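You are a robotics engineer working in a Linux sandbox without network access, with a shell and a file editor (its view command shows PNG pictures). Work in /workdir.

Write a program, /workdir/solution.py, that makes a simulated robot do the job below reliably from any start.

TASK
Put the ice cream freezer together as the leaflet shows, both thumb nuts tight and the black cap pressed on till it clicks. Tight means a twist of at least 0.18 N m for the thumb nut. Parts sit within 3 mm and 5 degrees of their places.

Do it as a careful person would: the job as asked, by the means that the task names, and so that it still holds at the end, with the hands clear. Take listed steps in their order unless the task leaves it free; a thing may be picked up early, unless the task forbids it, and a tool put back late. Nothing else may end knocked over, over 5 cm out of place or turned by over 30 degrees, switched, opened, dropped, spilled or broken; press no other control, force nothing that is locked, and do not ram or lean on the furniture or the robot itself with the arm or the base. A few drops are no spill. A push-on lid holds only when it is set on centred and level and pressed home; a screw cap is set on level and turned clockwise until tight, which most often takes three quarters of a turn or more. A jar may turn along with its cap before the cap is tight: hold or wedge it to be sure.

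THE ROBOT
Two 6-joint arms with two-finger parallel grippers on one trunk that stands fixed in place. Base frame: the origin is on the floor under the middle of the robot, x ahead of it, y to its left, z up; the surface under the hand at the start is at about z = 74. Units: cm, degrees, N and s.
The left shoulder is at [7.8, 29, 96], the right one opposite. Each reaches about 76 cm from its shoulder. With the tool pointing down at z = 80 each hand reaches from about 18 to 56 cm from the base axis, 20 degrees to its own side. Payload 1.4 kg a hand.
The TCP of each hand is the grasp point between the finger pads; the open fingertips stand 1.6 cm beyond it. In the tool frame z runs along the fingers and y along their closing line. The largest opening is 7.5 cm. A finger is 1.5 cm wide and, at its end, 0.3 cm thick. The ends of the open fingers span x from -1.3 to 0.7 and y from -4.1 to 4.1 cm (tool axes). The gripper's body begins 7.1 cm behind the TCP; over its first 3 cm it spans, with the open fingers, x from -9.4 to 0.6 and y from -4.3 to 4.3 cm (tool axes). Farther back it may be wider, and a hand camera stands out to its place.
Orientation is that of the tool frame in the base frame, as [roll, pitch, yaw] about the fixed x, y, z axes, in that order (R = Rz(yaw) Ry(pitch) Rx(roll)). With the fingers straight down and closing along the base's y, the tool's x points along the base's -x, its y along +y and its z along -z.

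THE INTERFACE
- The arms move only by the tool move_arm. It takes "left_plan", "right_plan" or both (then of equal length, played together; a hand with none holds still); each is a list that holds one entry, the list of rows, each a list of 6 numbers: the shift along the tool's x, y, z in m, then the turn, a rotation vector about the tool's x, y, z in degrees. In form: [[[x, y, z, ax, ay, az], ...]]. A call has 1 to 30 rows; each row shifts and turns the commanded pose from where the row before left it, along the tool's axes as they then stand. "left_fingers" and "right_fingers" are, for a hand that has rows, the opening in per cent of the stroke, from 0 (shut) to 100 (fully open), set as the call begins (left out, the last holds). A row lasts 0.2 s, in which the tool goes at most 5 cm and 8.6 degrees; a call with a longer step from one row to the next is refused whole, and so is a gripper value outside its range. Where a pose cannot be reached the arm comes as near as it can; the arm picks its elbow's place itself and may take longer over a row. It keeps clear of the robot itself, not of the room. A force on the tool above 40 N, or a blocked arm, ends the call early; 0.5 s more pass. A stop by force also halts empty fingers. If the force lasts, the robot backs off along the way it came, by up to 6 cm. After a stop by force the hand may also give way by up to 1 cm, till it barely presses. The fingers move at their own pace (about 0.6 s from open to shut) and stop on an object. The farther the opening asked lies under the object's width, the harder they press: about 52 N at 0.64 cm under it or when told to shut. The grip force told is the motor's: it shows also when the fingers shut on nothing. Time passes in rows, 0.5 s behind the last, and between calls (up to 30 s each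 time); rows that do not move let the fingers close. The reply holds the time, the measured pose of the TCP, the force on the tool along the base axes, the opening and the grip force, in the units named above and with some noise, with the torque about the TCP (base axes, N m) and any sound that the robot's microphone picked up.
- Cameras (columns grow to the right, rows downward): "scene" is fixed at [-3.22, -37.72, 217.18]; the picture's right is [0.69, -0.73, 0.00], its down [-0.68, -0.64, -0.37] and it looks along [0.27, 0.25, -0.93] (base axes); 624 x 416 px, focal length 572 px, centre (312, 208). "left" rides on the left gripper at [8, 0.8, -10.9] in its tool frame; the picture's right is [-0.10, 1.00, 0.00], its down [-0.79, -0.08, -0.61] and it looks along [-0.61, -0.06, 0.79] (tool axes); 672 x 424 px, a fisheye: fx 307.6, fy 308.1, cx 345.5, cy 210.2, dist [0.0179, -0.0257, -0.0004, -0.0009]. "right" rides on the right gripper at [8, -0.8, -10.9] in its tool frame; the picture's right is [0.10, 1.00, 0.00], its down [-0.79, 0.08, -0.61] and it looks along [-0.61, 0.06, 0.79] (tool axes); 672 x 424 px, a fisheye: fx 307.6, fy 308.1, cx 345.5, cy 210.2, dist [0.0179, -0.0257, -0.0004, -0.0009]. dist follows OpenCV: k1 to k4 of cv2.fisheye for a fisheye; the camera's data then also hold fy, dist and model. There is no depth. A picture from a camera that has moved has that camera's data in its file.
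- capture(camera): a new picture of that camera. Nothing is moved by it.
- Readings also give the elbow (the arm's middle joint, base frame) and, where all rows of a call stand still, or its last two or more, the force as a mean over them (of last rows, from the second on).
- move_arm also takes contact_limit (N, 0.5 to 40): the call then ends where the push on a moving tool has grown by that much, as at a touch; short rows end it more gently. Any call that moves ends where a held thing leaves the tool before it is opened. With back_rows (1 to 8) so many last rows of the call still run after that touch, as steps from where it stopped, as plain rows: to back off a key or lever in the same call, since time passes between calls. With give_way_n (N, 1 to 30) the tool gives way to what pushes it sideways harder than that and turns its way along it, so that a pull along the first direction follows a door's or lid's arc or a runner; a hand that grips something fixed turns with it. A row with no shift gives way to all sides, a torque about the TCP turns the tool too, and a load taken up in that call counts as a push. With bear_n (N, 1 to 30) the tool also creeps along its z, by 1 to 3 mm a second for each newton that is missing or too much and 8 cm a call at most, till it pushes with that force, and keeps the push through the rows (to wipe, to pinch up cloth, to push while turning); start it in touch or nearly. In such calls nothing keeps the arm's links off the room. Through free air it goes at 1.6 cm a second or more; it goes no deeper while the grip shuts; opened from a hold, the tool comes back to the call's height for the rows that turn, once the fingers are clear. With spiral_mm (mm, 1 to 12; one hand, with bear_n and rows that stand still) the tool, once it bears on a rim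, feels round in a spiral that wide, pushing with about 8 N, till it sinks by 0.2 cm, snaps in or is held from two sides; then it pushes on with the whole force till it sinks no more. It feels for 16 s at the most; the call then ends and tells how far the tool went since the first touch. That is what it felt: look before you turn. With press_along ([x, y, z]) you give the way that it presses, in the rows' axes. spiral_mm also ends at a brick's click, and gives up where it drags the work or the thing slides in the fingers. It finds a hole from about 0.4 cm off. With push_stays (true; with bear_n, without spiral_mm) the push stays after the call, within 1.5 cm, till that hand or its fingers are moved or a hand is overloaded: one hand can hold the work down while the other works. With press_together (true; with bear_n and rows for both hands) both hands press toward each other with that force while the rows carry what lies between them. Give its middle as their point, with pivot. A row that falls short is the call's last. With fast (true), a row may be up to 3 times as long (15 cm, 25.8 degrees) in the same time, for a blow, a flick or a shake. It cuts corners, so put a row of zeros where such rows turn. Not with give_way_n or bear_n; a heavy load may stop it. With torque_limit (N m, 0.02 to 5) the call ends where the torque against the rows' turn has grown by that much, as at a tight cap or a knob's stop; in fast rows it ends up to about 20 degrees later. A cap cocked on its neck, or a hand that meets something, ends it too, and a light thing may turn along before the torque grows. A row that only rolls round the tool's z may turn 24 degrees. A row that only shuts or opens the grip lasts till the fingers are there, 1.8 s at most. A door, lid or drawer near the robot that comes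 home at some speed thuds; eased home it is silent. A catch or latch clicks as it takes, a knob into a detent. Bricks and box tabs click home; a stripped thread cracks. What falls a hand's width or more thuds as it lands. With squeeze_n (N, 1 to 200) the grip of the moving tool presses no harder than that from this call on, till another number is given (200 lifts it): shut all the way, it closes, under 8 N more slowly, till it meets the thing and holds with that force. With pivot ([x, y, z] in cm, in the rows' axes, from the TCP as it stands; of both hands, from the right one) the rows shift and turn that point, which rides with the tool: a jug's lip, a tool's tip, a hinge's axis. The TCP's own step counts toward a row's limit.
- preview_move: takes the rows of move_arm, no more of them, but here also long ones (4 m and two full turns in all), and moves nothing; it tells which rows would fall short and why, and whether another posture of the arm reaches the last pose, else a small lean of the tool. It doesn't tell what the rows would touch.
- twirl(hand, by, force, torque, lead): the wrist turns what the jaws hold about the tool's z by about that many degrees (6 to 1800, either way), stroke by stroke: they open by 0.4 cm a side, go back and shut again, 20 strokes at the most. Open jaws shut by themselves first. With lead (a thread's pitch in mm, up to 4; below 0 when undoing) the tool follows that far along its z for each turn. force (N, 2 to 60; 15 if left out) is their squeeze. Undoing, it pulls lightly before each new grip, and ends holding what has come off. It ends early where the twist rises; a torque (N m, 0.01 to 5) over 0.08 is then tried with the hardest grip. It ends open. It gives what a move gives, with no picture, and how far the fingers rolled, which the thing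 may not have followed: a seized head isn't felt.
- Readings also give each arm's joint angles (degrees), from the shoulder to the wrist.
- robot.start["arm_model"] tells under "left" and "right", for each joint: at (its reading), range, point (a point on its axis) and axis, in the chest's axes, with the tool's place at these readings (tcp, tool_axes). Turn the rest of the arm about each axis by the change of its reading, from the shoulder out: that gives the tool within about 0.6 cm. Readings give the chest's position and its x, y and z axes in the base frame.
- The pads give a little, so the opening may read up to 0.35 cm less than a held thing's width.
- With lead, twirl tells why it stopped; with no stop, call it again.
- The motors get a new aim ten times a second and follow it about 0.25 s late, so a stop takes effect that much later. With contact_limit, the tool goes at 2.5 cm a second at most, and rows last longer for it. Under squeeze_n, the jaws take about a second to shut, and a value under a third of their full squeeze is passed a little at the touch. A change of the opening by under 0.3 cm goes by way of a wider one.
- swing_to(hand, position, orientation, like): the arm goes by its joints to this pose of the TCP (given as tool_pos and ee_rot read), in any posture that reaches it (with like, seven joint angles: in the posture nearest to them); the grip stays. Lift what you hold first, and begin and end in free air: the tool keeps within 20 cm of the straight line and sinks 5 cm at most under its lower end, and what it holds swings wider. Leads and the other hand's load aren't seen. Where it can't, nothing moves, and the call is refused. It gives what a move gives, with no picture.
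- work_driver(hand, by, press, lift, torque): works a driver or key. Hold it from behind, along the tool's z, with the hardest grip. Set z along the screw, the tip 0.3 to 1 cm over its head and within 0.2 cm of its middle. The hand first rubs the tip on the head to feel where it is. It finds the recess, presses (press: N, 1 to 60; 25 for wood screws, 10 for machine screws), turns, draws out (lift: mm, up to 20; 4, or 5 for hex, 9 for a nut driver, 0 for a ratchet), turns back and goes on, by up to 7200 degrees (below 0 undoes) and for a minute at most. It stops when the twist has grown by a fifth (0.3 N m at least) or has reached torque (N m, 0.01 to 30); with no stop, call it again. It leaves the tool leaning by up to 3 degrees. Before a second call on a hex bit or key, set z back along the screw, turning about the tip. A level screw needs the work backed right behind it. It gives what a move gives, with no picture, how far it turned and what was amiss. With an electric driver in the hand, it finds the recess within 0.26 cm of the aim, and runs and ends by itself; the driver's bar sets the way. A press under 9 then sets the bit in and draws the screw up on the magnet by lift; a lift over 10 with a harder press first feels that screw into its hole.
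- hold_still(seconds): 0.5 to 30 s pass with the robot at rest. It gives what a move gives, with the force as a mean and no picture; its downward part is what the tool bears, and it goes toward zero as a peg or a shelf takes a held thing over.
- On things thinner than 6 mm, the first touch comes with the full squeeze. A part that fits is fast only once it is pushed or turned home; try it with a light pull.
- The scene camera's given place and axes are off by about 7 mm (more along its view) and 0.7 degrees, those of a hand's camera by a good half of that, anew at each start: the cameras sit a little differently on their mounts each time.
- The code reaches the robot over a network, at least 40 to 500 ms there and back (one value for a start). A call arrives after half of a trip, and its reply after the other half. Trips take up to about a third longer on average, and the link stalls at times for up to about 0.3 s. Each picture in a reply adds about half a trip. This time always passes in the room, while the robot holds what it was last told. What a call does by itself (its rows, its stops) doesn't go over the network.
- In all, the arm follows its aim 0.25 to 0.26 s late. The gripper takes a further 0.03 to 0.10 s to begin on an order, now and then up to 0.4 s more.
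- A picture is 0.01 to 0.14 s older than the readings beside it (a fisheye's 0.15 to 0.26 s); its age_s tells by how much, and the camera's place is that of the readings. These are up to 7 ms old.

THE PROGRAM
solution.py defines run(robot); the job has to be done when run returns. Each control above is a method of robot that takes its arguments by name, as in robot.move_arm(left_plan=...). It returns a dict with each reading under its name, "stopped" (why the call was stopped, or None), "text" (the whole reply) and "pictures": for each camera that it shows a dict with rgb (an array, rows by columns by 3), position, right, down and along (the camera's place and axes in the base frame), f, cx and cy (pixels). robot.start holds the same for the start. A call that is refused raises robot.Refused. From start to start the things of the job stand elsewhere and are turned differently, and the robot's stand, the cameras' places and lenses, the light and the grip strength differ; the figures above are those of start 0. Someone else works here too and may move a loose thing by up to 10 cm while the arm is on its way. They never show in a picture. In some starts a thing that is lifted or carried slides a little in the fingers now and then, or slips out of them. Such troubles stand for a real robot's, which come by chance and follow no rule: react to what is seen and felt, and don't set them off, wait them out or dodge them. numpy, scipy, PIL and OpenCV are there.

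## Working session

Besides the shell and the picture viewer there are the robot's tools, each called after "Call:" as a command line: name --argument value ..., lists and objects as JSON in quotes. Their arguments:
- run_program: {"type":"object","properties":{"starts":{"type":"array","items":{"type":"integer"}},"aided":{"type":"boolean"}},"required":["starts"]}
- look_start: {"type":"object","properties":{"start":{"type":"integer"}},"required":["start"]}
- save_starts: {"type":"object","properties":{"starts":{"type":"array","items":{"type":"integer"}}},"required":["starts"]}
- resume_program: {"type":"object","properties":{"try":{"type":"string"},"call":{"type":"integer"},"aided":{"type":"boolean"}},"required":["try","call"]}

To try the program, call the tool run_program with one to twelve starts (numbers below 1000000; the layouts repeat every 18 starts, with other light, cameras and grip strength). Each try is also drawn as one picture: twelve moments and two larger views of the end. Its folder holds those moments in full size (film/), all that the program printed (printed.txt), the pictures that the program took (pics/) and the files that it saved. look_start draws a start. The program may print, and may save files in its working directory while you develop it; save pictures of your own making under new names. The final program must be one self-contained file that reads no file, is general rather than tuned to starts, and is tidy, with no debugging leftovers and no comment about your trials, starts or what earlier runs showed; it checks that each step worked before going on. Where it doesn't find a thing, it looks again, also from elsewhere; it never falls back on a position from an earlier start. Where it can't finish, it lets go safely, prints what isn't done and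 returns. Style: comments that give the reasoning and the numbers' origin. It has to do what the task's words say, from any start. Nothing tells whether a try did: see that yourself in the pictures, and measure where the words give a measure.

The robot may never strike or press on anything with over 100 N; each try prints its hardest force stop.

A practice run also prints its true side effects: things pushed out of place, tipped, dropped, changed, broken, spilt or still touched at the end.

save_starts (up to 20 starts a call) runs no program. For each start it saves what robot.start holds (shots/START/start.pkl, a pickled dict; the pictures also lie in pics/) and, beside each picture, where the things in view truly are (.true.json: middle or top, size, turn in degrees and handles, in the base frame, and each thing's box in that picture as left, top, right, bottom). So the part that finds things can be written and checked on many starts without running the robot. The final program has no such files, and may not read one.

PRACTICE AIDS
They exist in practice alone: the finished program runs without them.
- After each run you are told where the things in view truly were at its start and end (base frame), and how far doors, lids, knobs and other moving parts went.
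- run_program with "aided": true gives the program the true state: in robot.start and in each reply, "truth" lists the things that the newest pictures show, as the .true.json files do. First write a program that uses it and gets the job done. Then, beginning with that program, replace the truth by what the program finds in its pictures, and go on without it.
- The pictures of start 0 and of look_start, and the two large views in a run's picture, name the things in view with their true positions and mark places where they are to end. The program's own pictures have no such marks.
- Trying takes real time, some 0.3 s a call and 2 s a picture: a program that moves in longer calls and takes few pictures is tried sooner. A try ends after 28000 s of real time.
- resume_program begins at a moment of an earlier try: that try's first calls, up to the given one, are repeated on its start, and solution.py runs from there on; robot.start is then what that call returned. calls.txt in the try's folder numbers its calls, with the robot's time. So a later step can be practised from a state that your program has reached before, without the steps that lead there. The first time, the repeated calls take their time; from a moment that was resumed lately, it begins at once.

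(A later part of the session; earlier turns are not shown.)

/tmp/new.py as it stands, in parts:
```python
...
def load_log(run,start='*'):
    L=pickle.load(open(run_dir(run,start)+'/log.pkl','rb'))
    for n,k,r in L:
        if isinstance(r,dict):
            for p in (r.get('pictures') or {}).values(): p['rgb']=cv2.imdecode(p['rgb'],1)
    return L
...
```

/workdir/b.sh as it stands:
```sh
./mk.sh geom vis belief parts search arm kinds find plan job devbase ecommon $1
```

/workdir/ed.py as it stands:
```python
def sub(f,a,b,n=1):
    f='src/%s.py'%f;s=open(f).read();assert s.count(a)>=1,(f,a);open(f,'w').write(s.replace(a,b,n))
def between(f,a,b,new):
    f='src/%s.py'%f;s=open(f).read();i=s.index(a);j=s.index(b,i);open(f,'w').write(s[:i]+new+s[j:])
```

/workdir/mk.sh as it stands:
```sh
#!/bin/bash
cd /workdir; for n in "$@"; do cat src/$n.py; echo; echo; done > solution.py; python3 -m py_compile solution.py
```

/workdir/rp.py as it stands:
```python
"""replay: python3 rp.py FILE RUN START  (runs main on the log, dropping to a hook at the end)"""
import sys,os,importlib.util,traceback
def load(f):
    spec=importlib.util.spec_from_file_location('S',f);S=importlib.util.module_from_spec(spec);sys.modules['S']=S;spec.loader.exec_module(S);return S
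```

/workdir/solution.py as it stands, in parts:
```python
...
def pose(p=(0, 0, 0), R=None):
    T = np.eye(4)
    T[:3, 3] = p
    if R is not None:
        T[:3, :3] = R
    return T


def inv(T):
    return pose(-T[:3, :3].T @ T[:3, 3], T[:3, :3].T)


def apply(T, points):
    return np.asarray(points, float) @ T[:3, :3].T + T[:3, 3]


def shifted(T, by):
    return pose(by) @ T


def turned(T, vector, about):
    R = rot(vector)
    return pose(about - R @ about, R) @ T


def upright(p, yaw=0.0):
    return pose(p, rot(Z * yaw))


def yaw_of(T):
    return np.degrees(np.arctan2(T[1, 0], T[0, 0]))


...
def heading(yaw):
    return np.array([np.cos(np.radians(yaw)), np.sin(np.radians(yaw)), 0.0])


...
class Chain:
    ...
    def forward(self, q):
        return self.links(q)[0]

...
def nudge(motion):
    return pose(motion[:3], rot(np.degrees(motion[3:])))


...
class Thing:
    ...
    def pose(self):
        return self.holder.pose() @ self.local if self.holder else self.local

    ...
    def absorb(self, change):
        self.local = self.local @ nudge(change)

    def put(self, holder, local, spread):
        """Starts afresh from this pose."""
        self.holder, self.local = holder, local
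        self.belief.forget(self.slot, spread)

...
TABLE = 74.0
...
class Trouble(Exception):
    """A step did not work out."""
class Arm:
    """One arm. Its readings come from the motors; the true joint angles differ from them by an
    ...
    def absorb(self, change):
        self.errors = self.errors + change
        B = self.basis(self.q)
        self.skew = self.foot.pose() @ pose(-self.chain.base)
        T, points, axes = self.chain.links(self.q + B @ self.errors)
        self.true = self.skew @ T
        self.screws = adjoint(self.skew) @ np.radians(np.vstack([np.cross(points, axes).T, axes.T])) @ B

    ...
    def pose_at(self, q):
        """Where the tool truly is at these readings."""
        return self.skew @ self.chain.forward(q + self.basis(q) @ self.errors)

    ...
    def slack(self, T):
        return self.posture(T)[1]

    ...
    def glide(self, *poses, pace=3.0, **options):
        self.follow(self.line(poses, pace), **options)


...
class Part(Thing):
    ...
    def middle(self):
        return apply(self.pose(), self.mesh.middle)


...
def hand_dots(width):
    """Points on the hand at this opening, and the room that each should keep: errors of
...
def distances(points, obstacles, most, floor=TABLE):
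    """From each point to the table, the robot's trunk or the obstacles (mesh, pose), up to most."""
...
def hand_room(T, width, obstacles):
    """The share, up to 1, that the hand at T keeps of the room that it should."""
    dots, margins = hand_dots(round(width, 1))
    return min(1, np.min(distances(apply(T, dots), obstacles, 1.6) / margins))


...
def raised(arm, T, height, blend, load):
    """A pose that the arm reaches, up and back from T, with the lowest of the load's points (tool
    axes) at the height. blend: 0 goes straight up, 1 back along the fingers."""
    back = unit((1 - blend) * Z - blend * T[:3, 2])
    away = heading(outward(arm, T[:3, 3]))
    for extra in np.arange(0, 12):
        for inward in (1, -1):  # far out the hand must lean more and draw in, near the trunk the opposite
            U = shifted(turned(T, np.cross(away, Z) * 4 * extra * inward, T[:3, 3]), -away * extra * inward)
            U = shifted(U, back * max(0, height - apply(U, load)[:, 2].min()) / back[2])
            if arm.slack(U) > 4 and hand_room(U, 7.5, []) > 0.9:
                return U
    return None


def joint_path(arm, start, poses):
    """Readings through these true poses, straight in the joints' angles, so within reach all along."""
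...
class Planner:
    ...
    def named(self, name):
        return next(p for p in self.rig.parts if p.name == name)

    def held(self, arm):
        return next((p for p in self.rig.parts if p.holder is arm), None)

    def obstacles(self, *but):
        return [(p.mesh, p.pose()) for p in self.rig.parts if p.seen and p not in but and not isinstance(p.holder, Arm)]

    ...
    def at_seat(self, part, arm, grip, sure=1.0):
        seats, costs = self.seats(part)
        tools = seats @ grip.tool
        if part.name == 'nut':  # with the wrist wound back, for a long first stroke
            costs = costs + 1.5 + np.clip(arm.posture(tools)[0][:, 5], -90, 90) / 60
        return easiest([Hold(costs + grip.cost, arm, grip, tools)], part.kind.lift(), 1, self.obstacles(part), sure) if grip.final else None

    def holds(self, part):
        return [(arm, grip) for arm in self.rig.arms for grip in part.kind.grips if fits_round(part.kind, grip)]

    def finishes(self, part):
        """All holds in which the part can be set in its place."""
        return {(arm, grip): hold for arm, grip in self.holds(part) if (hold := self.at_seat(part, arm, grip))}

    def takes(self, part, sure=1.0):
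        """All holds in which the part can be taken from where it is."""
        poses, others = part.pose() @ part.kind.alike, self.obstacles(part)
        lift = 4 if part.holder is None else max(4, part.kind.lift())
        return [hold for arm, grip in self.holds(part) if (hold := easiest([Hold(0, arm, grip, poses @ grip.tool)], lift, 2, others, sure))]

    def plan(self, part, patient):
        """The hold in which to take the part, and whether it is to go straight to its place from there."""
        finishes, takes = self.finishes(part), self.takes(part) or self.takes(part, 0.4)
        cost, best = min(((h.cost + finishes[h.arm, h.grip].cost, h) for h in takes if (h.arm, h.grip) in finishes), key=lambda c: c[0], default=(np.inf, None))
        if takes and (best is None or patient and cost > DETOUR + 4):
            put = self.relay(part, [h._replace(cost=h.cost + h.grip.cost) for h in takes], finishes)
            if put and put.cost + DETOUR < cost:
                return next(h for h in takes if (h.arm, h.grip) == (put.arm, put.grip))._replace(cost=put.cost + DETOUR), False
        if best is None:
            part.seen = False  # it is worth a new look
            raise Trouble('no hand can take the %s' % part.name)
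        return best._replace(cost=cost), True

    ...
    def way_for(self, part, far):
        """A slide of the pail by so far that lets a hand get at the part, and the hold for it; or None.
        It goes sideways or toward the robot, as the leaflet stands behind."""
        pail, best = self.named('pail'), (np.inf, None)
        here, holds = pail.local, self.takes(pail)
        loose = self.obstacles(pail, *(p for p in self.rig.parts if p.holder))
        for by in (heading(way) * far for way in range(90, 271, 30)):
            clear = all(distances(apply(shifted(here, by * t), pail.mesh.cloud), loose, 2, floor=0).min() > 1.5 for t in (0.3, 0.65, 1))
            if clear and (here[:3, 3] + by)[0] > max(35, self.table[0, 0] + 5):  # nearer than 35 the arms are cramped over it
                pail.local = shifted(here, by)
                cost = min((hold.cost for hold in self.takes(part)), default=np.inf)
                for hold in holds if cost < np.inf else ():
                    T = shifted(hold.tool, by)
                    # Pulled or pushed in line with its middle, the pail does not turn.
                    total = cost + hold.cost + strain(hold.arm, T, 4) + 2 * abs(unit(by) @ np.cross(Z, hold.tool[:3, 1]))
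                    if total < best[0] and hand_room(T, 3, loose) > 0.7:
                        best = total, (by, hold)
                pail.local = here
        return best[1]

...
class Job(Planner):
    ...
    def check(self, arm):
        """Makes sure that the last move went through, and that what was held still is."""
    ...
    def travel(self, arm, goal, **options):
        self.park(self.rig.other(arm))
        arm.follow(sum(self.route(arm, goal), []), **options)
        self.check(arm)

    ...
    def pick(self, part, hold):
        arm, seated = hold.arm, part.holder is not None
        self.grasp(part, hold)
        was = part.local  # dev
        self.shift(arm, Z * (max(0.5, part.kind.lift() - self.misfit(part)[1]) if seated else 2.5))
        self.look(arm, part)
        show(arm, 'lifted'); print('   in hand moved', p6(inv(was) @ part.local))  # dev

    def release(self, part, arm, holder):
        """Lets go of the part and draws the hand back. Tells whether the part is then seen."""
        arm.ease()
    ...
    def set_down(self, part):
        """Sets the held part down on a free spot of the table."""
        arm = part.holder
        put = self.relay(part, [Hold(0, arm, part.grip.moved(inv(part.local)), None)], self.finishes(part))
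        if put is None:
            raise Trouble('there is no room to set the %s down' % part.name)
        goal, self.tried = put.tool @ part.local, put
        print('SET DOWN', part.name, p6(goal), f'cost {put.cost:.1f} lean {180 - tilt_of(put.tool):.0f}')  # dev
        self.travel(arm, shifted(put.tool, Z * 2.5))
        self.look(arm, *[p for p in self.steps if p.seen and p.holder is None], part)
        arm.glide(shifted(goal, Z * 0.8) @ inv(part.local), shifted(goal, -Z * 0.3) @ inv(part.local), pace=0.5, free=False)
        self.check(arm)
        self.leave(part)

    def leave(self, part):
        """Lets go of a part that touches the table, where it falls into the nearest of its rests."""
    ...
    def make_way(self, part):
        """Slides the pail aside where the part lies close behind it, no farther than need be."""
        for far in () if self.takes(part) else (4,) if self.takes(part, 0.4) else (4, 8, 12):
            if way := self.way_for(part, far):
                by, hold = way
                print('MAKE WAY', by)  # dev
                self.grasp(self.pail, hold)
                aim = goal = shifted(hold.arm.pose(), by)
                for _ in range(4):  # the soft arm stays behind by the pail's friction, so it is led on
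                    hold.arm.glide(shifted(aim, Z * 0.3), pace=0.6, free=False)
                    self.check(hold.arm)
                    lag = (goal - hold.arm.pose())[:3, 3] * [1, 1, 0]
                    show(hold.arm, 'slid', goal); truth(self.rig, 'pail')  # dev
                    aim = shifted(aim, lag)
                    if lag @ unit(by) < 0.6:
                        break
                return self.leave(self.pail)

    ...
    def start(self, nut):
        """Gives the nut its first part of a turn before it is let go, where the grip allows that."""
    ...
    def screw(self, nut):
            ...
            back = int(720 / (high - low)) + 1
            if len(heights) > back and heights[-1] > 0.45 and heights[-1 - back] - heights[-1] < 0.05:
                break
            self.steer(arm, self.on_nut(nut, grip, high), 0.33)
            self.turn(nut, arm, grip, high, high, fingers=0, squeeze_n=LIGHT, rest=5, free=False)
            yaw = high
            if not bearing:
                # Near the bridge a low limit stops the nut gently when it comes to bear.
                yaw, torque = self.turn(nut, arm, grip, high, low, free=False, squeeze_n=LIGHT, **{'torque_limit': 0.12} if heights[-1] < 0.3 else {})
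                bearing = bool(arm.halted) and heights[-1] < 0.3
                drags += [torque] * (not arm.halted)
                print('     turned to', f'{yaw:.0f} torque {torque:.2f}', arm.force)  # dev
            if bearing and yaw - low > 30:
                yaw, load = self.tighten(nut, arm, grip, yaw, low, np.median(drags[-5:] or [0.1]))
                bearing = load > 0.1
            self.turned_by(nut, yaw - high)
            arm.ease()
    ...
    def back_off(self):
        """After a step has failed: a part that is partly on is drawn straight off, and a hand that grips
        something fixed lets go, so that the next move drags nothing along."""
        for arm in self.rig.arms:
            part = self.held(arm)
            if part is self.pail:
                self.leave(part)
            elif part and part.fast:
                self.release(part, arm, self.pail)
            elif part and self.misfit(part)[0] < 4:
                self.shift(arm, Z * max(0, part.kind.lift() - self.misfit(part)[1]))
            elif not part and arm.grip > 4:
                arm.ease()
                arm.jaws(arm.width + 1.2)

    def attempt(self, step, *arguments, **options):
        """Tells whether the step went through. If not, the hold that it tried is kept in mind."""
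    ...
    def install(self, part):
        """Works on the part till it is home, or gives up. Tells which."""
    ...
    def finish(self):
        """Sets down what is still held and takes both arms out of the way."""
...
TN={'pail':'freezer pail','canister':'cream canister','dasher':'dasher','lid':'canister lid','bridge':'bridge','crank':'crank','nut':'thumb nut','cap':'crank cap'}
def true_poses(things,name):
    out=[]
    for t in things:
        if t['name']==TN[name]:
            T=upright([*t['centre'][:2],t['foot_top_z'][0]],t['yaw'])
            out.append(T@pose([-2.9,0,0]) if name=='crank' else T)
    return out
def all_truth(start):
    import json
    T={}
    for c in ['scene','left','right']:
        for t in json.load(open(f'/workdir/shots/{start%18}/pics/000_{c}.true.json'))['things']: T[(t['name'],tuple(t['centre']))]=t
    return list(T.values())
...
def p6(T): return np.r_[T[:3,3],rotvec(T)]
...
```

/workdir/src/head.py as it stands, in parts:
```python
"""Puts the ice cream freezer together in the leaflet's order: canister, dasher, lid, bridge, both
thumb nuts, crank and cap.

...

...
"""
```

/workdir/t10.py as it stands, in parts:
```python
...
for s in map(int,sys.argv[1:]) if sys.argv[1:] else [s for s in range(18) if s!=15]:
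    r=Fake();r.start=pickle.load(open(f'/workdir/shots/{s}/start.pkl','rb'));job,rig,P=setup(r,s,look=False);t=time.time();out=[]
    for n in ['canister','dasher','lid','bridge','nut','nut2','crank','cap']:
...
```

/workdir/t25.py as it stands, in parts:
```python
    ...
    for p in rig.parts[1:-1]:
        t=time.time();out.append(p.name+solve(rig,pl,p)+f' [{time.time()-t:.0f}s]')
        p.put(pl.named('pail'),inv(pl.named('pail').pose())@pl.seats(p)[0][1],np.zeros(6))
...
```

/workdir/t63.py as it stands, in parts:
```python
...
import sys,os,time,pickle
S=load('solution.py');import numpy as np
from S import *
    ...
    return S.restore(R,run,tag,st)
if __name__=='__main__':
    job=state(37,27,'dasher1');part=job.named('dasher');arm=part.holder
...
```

```bash
cd /workdir && sed -n '14,75p' runs/037_start27/dbg.txt | cut -c1-220 | grep -av 'no clear\|FIT dasher'; python3 - <<'E'
from t63 import *
L=load_log(37,27)
for n in range(17,57):
    c,k,r=L[n]
    if c!='capture': print(n,len(k.get('left_plan',[[]])[0]),np.array(k.get('left_plan',[[[0]*6]])[0]).sum(0)*[100,100,100,1,1,1],{a:b for a,b in k.items() if 'plan' not in a},r['left_tool_pos'],r['left_contact_force'],r['left_gripper_width'],str(r['stopped'])[:40])
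E
```

```text
     try lid 0.41 1 [ 73.17 -53.83  74.     0.     0.     0.  ] -> 0.00 [0.51] 
     try lid 0.39 1 [ 60.83 -53.5   74.     0.     0.     0.  ] -> 0.00 [0.6  0.13 0.15 0.07] 
     try lid 0.39 3 [34.5 69.5 74.   0.   0.   0. ] -> 0.00 [0.   0.04 0.   0.  ] 
     try lid 0.38 1 [ 64.5  -53.83  74.     0.     0.     0.  ] -> 0.00 [0.54] 
     try lid 0.35 2 [25.83 58.5  74.    0.    0.    0.  ] -> 0.00 [0.16] 
     try lid 0.32 3 [73.17  5.83 74.    0.    0.    0.  ] -> 0.00 [0.69 0.38 0.   0.67] 
     try lid 0.32 0 [73.17  5.83 74.    0.    0.    0.  ] -> 0.00 [0.69 0.71 0.39 0.  ] 
     try lid 0.32 2 [72.83 -0.17 74.    0.    0.    0.  ] -> 0.00 [0.57 0.54 0.   0.52] 
     try lid 0.30 3 [77.17 10.5  74.    0.    0.    0.  ] -> 0.00 [0.71 0.39 0.   0.67] 
     try lid 0.29 0 [77.17 10.5  74.    0.    0.    0.  ] -> 0.00 [0.71 0.7  0.42 0.  ] 
     try lid 0.28 0 [74.17 32.5  74.    0.    0.    0.  ] -> 0.00 [0.54] 
     try nut 0.62 1 [34.12  8.88 74.    0.    0.    0.  ] -> 0.96 [0.95 0.96 0.95 0.96] 
     try nut 0.61 2 [39.62  3.13 74.    0.    0.    0.  ] -> 0.95 [0.94 0.96 0.93 0.96] 
     try nut 0.62 1 [34.16  8.92 74.01 -0.01  0.    0.02] -> 0.00 [0.96 0.98 0.95 0.96] 
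     try nut 0.61 2 [39.66  3.16 74.02 -0.02  0.    0.01] -> 0.95 [0.94 0.96 0.93 0.95] 
     try nut 0.59 2 [34.16  8.91 74.02 -0.02  0.    0.01] -> 0.00 [0.95 0.98 0.96 0.96] 
     try cap 0.39 1 [16.63 61.12 74.    0.    0.    0.  ] -> 0.00 [0.] 
     try cap 0.37 2 [55.12  1.62 74.    0.    0.    0.  ] -> 0.98 [0.96 1.   0.   0.97] 
  survey 0 missing ['lid']
     try lid 0.72 3 [57.24 55.21 74.07 -0.04 -0.09  0.03] -> 0.00 [0.88 0.69 0.   0.54 0.62 0.9 ] 
     try lid 0.71 0 [57.24 55.21 74.07 -0.04 -0.09  0.03] -> 0.00 [0.89 0.69 0.   0.9  0.55 0.58] 
     try lid 0.61 2 [56.9  54.52 74.04 -0.03 -0.06  0.02] -> 0.00 [0.61 0.45 0.   0.91 0.49 0.91] 
     try lid 0.57 1 [56.88 55.21 74.01 -0.03 -0.01  0.04] -> 0.81 [0.6  0.7  0.   0.89 0.58 0.91] 
  survey 1 missing []
=== state begun at call 6
PICK canister left cost 1.6 lean 36 [61.06 10.51 84.88]
  see 8 left canister 248:0.75/1.9, bridge 169:0.87/0.6, cap 28:0.97/1.3
  see 10 left canister 301:0.77/0.8
  see 12 left canister 326:0.76/1.8
at grip left # 13 true [61.02 10.51 84.95] err [-0.06 -0.02  0.06] [-0.02  0.19  0.17] F [-6.9  1.7  0.6] [0.02 0.04 0.09] w 2.5 0.0
  see 16 left canister 321:0.80/2.0
lifted left # 16 true [60.45 10.71 85.66]  F [-0.4 -0.6 -4.3] [-0.11  0.    0.  ] w 0.37 56.3
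   in hand moved [-0.35  0.06  0.    0.24  0.08  3.93]
      truth cream canister [61.3, 15.5, 80.2] -167.0 3 [74.3, 86.0]
FIT canister cost 0.7 lean 36
=== state canister_over at call 17
  see 18 left canister 324:0.85/2.6J, pail 141:1.00/1.7
   gate pail 13.0 off [ 0.23 -0.35 -0.22] [-0.76 -1.77 -0.33] F [ 0.7 -0.7 -0.1]
the canister left the fingers
   # 37 move_arm stopped in row 1 (left hand): the held thing left the tool; the commanded pose is now the measured one {'stopped in row 1 (left hand)': 'the held thing left the tool; the commanded pose is now the measur
     try canister 1.00 None [38.81 21.49 75.5  -0.07  0.06 -0.21] -> 0.00 [0.   0.97 0.  ] 
     try canister 1.00 None [38.81 21.49 76.6  -0.07  0.06 -0.21] -> 0.00 [0.   0.79 0.  ] 
  survey 0 missing ['canister']
     try canister 0.33 4 [62.23 13.69 74.    0.    0.    0.  ] -> 0.00 [0.42] 
     try canister 0.28 4 [ 59.28  23.43  78.    79.46  62.08 -79.46] -> 0.00 [0.   0.   0.   0.   0.03] 
     try canister 0.28 4 [ 56.57  12.57  78.   -58.86  75.34  58.86] -> 0.00 [0.   0.   0.   0.   0.06] 
     try canister 0.25 4 [ 58.51  17.64  78.    73.68  66.34 -73.68] -> 0.00 [0.6  0.   0.   0.   0.05] 
     try canister 0.25 4 [ 57.34   6.51  78.   -64.84  72.01  64.84] -> 0.00 [0.   0.   0.   0.   0.02] 
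     try canister 1.00 None [38.8  21.52 75.5  -0.07  0.06 -0.18] -> 0.96 [0.95 0.   0.   0.98 0.  ] 
     try canister 1.00 None [38.8  21.52 76.6  -0.07  0.06 -0.18] -> 0.96 [0.95 0.   0.   0.97 0.  ] 
  survey 1 missing []
=== state canister0 at call 44
PICK dasher left cost 0.4 lean 12 [25.57 39.89 86.91]
  see 46 left pail 671:0.92/1.4, dasher 536:0.84/1.0, lid 104:0.83/0.8J, bridge 13:0.84/0.9, nut 26:0.85/0.1, nut 13:0.81/1.8J
  see 48 left pail 686:0.90/0.8, dasher 585:0.83/0.7
  see 50 left pail 611:0.91/1.4, dasher 715:0.86/0.8
at grip left # 53 true [25.54 39.87 86.81] err [-0.05 -0.05 -0.09] [-0.18  0.26 -0.02] F [0.3 0.6 1. ] [0.05 0.01 0.05] w 2.98 0.0
  see 56 left dasher 655:0.86/4.0J, pail 624:0.94/0.5
lifted left # 56 true [25.5  39.83 89.3 ]  F [0.1 0.5 0.6] [ 0.03  0.01 -0.01] w 0.87 56.0
   in hand moved [-0.04 -0.31 -2.4  -0.76 -0.29 -0.07]
      truth dasher [26.2, 40.5, 82.0] -100.0 1 [74.0, 90.0]
17 25 [ 14.21   2.34 -22.55   6.75   1.73   8.14] {} [38.12, 19.21, 97.57] [0.7, -0.7, -0.1] 0.34 None
19 3 [ 0.24  0.21  0.39 -0.33  2.53 -0.21] {} [37.86, 19.48, 96.44] [-4.2, 1.0, -3.9] 0.34 None
20 3 [ 0.05 -0.02 -0.01 -0.15 -1.54 -0.16] {} [38.28, 19.34, 96.59] [4.0, -2.8, 0.1] 0.34 None
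21 3 [ 0.62 -0.11  1.03  0.06  1.13 -0.1 ] {} [38.16, 19.36, 95.99] [-0.7, -0.7, 0.3] 0.34 None
22 3 [ 0.41 -0.06  0.71  0.    0.43  0.12] {} [38.0, 19.38, 95.09] [0.2, -1.0, -0.9] 0.34 None
23 3 [ 0.31  0.01  0.53 -0.01  0.08  0.16] {} [37.97, 19.42, 94.52] [0.5, 0.1, 0.7] 0.34 None
24 3 [ 0.29 -0.04  0.5   0.02 -0.    0.11] {} [37.99, 19.39, 93.96] [-0.7, 0.3, 0.6] 0.34 None
25 3 [ 0.29 -0.01  0.5  -0.02 -0.    0.1 ] {} [38.02, 19.39, 93.47] [-0.1, -0.1, 0.9] 0.34 None
26 3 [ 0.29 -0.02  0.5   0.   -0.    0.01] {} [38.1, 19.41, 92.83] [-0.6, -0.3, 0.3] 0.34 None
27 3 [ 0.29 -0.07  0.49  0.03 -0.01 -0.13] {} [38.05, 19.39, 92.25] [-0.4, -1.0, 0.0] 0.34 None
28 3 [ 0.29 -0.04  0.5  -0.    0.01 -0.26] {} [38.05, 19.39, 91.64] [-0.1, -0.1, 0.1] 0.34 None
29 3 [ 0.29 -0.02  0.5   0.   -0.    0.  ] {} [38.09, 19.37, 91.11] [-0.3, -1.2, 0.9] 0.34 None
30 3 [ 0.29 -0.02  0.5  -0.   -0.    0.  ] {} [38.01, 19.4, 90.48] [0.2, -0.4, 0.5] 0.34 None
31 3 [ 0.29 -0.02  0.5  -0.   -0.    0.  ] {} [38.05, 19.37, 89.91] [0.7, -0.3, 0.7] 0.34 None
32 3 [ 0.29 -0.02  0.5  -0.   -0.    0.  ] {} [38.08, 19.39, 89.29] [-0.6, -0.5, 0.5] 0.34 None
33 3 [ 0.2  -0.01  0.39 -0.   -0.24 -0.01] {} [38.11, 19.36, 88.95] [-1.0, -0.6, 0.1] 0.34 None
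34 3 [ 0.38 -0.02  0.6   0.    0.24  0.01] {} [37.98, 19.43, 88.29] [0.2, -0.9, 0.5] 0.34 None
35 3 [ 0.29 -0.02  0.5  -0.   -0.    0.  ] {} [38.0, 19.41, 87.71] [0.1, -0.6, 0.8] 0.34 None
36 3 [ 0.29 -0.02  0.5  -0.   -0.   -0.  ] {} [38.64, 19.18, 87.6] [-0.3, -0.9, 1.1] 0.0 None
37 3 [-1.1   0.08 -0.47  0.27 -1.77  0.12] {} [38.65, 19.14, 87.61] [0.4, 0.7, 0.3] 0.0 stopped in row 1 (left hand): the held t
38 2 [0. 0. 0. 0. 0. 0.] {'squeeze_n': 200, 'left_fingers': 16.0} [38.65, 19.15, 87.61] [-0.1, -0.3, 1.1] 1.2 None
42 13 [-1.57  2.69 -6.49 -1.98 22.89 -3.61] {'left_fingers': 100.0} [37.45, 22.0, 94.36] [-4.3, 1.2, -1.6] 7.48 None
45 13 [ 10.65  19.14  -0.68  -6.92   3.56 -48.74] {'left_fingers': 53.333333333333336} [25.62, 39.49, 94.6] [3.3, 0.2, 0.8] 3.98 None
47 6 [ 0.88 -0.2   1.61  0.75 -3.59  0.22] {} [24.79, 39.0, 92.94] [3.5, 0.3, 1.1] 3.98 None
49 7 [ 0.11 -0.15  5.6   0.03  1.96  0.43] {'left_fingers': 40.0} [25.33, 39.42, 87.7] [0.2, 0.6, 1.8] 2.98 None
51 3 [-0.15 -0.08  0.93  0.23 -0.24  0.11] {} [25.64, 39.56, 86.69] [0.7, -0.1, 1.8] 2.98 None
52 3 [-0.21  0.01 -0.61  0.1  -1.52 -0.12] {} [25.76, 39.65, 86.96] [3.5, 1.2, 0.5] 2.98 None
53 3 [ 0.55  0.01  0.52 -0.23  2.15  0.05] {} [25.57, 39.5, 86.75] [0.3, 0.6, 1.0] 2.98 None
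54 2 [0. 0. 0. 0. 0. 0.] {'squeeze_n': 200, 'left_fingers': 0.0} [25.58, 39.46, 86.75] [-0.1, -0.1, 1.9] 0.91 None
55 5 [-1.1  -0.05 -3.17  0.37 -2.17 -0.02] {} [25.59, 39.47, 89.22] [0.1, 0.5, 0.6] 0.87 None
```

```bash
cd /workdir && cp -r src old/src_f && cat > /tmp/p.py <<'E'
from ed import *
between('plan',"    for extra in np.arange(0, 12):","    return None\n\n\ndef joint_path","""    # Far out the hand must lean more and draw in. Near the trunk it must go out, leaning less while low and more while high.
    for extra, (lean, inward) in product(range(12), ((4, 1), (-4, -1), (4, -0.5))):
        U = shifted(turned(T, np.cross(away, Z) * extra * lean, T[:3, 3]), -away * extra * inward)
        U = shifted(U, back * max(0, height - apply(U, load)[:, 2].min()) / back[2])
        if arm.slack(U) > 4 and hand_room(U, 7.5, []) > 0.9:
            return U
""")
sub('plan','''    def finishes(self, part):
        """All holds in which the part can be set in its place."""
        return {(arm, grip): hold for arm, grip in self.holds(part) if (hold := self.at_seat(part, arm, grip))}
''','''    def finishes(self, part, margins=(1.0, 0.4)):
        """All holds in which the part can be set in its place, with the first of the margins that leaves any."""
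        for sure in margins:
            if found := {(arm, grip): hold for arm, grip in self.holds(part) if (hold := self.at_seat(part, arm, grip, sure))}:
                break
        return found
''')
sub('plan','''    def plan(self, part, patient):''','''    def effort(self, part):
        """The least cost of taking the part and of setting it in its place, with full margins."""
        return sum(min((hold.cost for hold in holds), default=np.inf) for holds in (self.takes(part), self.finishes(part, [1.0]).values()))

    def plan(self, part, patient):''')
sub('plan',"        if takes and (best is None or","        if takes and finishes and (best is None or")
sub('plan',"cost = min((hold.cost for hold in self.takes(part)), default=np.inf)\n","cost = self.effort(part)\n")
sub('plan','"""A slide of the pail by so far that lets a hand get at the part, and the hold for it; or None.','"""A slide of the pail by so far that lets a hand get at the part and at its place, and the hold for it; or None.')
sub('job','''        """Slides the pail aside where the part lies close behind it, no farther than need be."""
        for far in () if self.takes(part) else (4,) if self.takes(part, 0.4) else (4, 8, 12):''','''        """Slides the pail, no farther than need be, where the part lies close behind it or its place is out of reach."""
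        for far in () if self.effort(part) < np.inf else (4,) if self.takes(part, 0.4) and self.finishes(part) else (4, 8, 12):''')
sub('job','''        was = part.local  # dev
''','''        was = part.local
''')
sub('job','''print('   in hand moved', p6(inv(was) @ part.local))  # dev
''','''print('   in hand moved', p6(inv(was) @ part.local))  # dev
        if not seated and np.linalg.norm(apply(part.local - was, part.grip.point)) > 0.8:  # a good grip settles by 0.4 cm at most
            raise Trouble('the %s has slid in the fingers' % part.name)
''')
sub('job','''        arm.glide(shifted(goal, Z * 0.8) @ inv(part.local), shifted(goal, -Z * 0.3) @ inv(part.local), pace=0.5, free=False)
        self.check(arm)
        self.leave(part)
''','''        self.land(part, goal)

    def land(self, part, goal):
        """Lowers the held part till it touches at this pose, and lets go."""
        part.holder.glide(*(shifted(goal, Z * up) @ inv(part.local) for up in (0.8, -0.3)), pace=0.5, free=False)
        self.check(part.holder)
        self.leave(part)
''')
sub('job','''        """After a step has failed: a part that is partly on is drawn straight off, and a hand that grips
        something fixed lets go, so that the next move drags nothing along."""''','''        """After a step has failed: a part that is partly on is drawn straight off, one just lifted is put back,
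        and a hand that grips something fixed lets go, so that the next move drags nothing along."""''')
sub('job','''            elif not part and arm.grip > 4:''','''            elif part and (points := apply(part.pose(), part.mesh.cloud))[:, 2].min() < TABLE + 4:
                self.land(part, shifted(part.pose(), -Z * distances(points, self.obstacles(), 4).min()))
            elif not part and arm.grip > 4:''')
E
PYTHONPATH=. python3 /tmp/p.py; ./b.sh m1
cat > dry.py <<'E'
# dry run of the whole job: perfect sight and moves, random arm errors.  dry.py MODE seeds...
import os;os.environ['OMP_NUM_THREADS']=os.environ['OPENBLAS_NUM_THREADS']='1'
from rp import load
import sys,time,pickle,io,contextlib,traceback
S=load(os.environ.get('SOL','solution.py'));import numpy as np
from S import *
S.dump=S.truth=S.show=lambda *a,**k:None
def follow(arm,path,rest=2,free=True,push=0.0,fingers=None,**o):
    job=arm.rig.job
    if fingers is not None: arm.jaws(fingers)
    for q in path:
        over=np.maximum(arm.chain.low-q,q-arm.chain.high).max()
        if over>0.5: job.notes.append(f'limit{over:.0f}@{job.now}')
    if len(path)>1 and free:
        part=job.held(arm);dots=job.load(arm) if part else hand_dots(round(arm.width,1))[0][::2]
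        r=min(distances(apply(arm.pose_at(q),dots),job.obstacles(),1).min() for q in path[:-1:2])
        if r<0.12 and len(path)>8: job.notes.append(f'touch{r:.2f}@{job.now}')
    arm.q=path[-1];arm.absorb(0);arm.aim=arm.reading=arm.chain.forward(arm.q);arm.halted=None
    if push: arm.rig.heard='snap'
def jaws(arm,width,squeeze=200): arm.width=max(width,3.1) if width==0 else width;arm.grip=50*(width==0)
Arm.follow,Arm.jaws,Arm.send=follow,jaws,lambda *a,**k:None
class Dry(Job):
    def look(s,arm,*parts): return True
    def survey(s,parts,finder=None):
        for p in parts: p.seen=True
    def wiggle(s,*a): pass
    def grasp(s,part,hold):
        if s.trouble and part is not s.pail and part.holder is None and s.rng.random()<s.trouble and not hasattr(part,'moved'):
            part.moved=1;s.travel(hold.arm,hold.tool@pose(-Z*6)) if hold.arm.slack(hold.tool@pose(-Z*6))>3 else 0
            for k in range(50):
                T=turned(shifted(part.local,heading(s.rng.uniform(0,360))*s.rng.uniform(4,10)),Z*s.rng.uniform(-40,40),part.middle())
                if part.name=='bridge': T=shifted(T,Z*(TABLE-T[2,3]))
                P=apply(T,part.mesh.cloud)
                if distances(P,s.obstacles(part),3,floor=0).min()>1.5 and P[:,0].max()<max(s.table[1,0],0) and P[:,0].min()>s.table[0,0] and distances(apply(hold.arm.pose(),hand_dots(7.5)[0]),[(part.mesh,T)],1).min()>.8:
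                    part.local=T;s.notes.append(f'moved {part.name}({T[0,3]:.0f},{T[1,3]:.0f})');raise Trouble('moved')
        super().grasp(part,hold)
    def release(s,part,arm,holder):
        r=super().release(part,arm,holder)
        if holder is s.pail: part.local=upright([part.stud,0,part.kind.seat+0.6*(part.name=='nut')],yaw_of(part.local))
        return r
    def turned_by(s,nut,angle): nut.local=upright([nut.stud,0,max(nut.kind.seat,nut.local[2,3]-0.25)],yaw_of(nut.local)+angle)
    def turn(s,nut,arm,grip,first,last,step=8,**o):
        r=super().turn(nut,arm,grip,first,last,step,**o)
        if 'torque_limit' in o: arm.halted='t';return first,0
        return r
    def tighten(s,nut,arm,grip,yaw,low,drag): nut.fast=True;arm.halted=None;return yaw,1
def world(seed,trouble=0):
    s=seed%18;rng=np.random.default_rng(seed)
    class R: start=pickle.load(open(f'/workdir/shots/{s}/start.pkl','rb'));n=0
    job=Dry(R);job.rig.job=job;job.notes=[];job.now='';job.rng=rng;job.trouble=trouble;th=all_truth(s)
    for arm in job.rig.arms:
        arm.foot.local=arm.foot.local@nudge(np.r_[rng.normal([.2,.2,-.3],[.8,.5,.15]),np.radians(rng.normal([-.1,-.8,0],[.2,.35,0]))])
        arm.errors[:6]=rng.normal([0,.2,0,0,0,0],[.5,.3,.4,1.8,1.8,2]);arm.absorb(0)
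    T={n:true_poses(th,n) for n in TN}
    for p in [job.pail,*job.steps]: p.put(None,T[p.name].pop(0),np.zeros(6));p.seen=True
    job.rest.put(None,shifted(job.named('bridge').pose(),-Z*1.2),np.zeros(6));job.rest.seen=True
    P=np.vstack([apply(T,m.points) for m,T in job.obstacles()])[:,:2];job.table=np.array([P.min(0),P.max(0)])
    return job
def dry(seed,trouble,verbose=False):
    t=time.time();job=world(seed,trouble);out=io.StringIO()
    with contextlib.redirect_stdout(sys.stdout if verbose else out):
        try:
            for arm in job.rig.arms: job.attempt(job.park,arm)
            for p in job.steps:
                job.now=p.name
                if not job.install(p): break
            job.finish()
        except Exception: job.notes.append(traceback.format_exc())
    L=out.getvalue().splitlines()
    msgs=[l for l in L if l.startswith(('the ','no ','there','a pose'))]
    extra=[' '.join(l.split()[:3]) for l in L if l.startswith(('SET DOWN','MAKE'))]+[' '.join(l.split()[1:4:2]) for l in L if l.startswith('FIT') and float(l.split()[3])>8]
    print(seed,f'L{seed%18}','OK  ' if all(p.home for p in job.steps) else 'FAIL',f'{time.time()-t:.0f}s',list(dict.fromkeys(job.notes)),extra[:8],{m:msgs.count(m) for m in msgs},flush=True)
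if __name__=='__main__':
    seeds=[s for s in eval(sys.argv[2]) if s%18!=15]
    for s in seeds: dry(s,float(sys.argv[1]),len(seeds)==1)
E
(python3 dry.py 0 'range(0,18,2)' > /tmp/d1 2>&1) & (python3 dry.py 0 'range(1,18,2)' > /tmp/d2 2>&1); wait; cat /tmp/d1 /tmp/d2
```

```text
0 L0 OK   8s [] [] {}
2 L2 OK   7s [] [] {}
4 L4 OK   12s [] ['SET DOWN crank'] {}
6 L6 OK   8s [] [] {}
8 L8 OK   6s [] [] {}
10 L10 OK   10s [] ['SET DOWN crank'] {}
12 L12 OK   7s [] [] {}
14 L14 OK   12s [] ['SET DOWN bridge', 'SET DOWN crank'] {}
16 L16 OK   8s [] [] {}
1 L1 OK   10s [] ['MAKE WAY [-3.46'] {}
3 L3 OK   8s [] [] {}
5 L5 OK   11s [] ['SET DOWN crank'] {}
7 L7 OK   6s [] ['bridge 8.3'] {}
9 L9 OK   7s [] [] {}
11 L11 OK   7s [] [] {}
13 L13 OK   9s [] ['SET DOWN crank', 'bridge 10.0'] {}
17 L17 OK   8s [] [] {}
```

```bash
cd /workdir && ls && wc -l src/*.py && cat b.sh final.sh
```

```text
__pycache__
b.sh
brief.sh
crop.py
dbg.sh
dev.py
dry.py
ed.py
final.sh
kin0.py
last.sh
mk.sh
mont.py
o000_left.jpg
o000_right.jpg
off.py
old
pics
reach.py
rp.py
runs
sheet.py
shots
solution.py
src
stack.py
start0
t1.py
t10.py
t11.py
t12.py
t13.py
t14.py
t15.py
t16.py
t17.py
t18.py
t19.py
t2.py
t20.py
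t21.py
t22.py
t23.py
t24.py
t25.py
t26.py
t27.py
t28.py
t29.py
t3.py
t30.py
t31.py
t32.py
t33.py
t34.py
t35.py
t36.py
t37.py
t4.py
t40.py
t41.py
t42.py
t43.py
t44.py
t45.py
t46.py
t47.py
t48.py
t49.py
t5.py
t50.py
t52.py
t53.py
t54.py
t55.py
t56.py
t57.py
t58.py
t59.py
t6.py
t60.py
t61.py
t62.py
t63.py
t7.py
t8.py
t9.py
v
v.png
z.py
   246 src/arm.py
    40 src/ba.py
    90 src/belief.py
    67 src/devbase.py
    52 src/e1.py
    47 src/e10.py
    33 src/e11.py
    21 src/e12.py
    29 src/e13.py
    34 src/e14.py
    29 src/e15.py
    54 src/e2.py
    30 src/e3.py
     9 src/e4.py
    17 src/e5.py
    15 src/e6.py
    12 src/e7.py
    16 src/e8.py
    16 src/e9.py
    37 src/ecommon.py
    22 src/errfit.py
    42 src/exp_base.py
   102 src/find.py
   158 src/geom.py
    11 src/head.py
   607 src/job.py
   107 src/kinds.py
     5 src/m1.py
     9 src/main.py
    52 src/parts.py
   303 src/plan.py
    94 src/search.py
    54 src/shapes0.py
    29 src/shapes1.py
    28 src/shapes2.py
   314 src/vis.py
   191 src/vis0.py
  3022 total
./mk.sh geom vis belief parts search arm kinds find plan job devbase ecommon $1
#!/bin/bash
cd /workdir; python3 - <<'P'
import re
s=open('src/head.py').read()+'\n\n'.join(open(f'src/{n}.py').read().rstrip('\n')+'\n' for n in 'geom vis belief parts search arm kinds find plan job main'.split())
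s=''.join(l for l in s.splitlines(True) if not l.rstrip().endswith('# dev'))
open('solution.py','w').write(s)
P
python3 -m py_compile solution.py && wc solution.py
```

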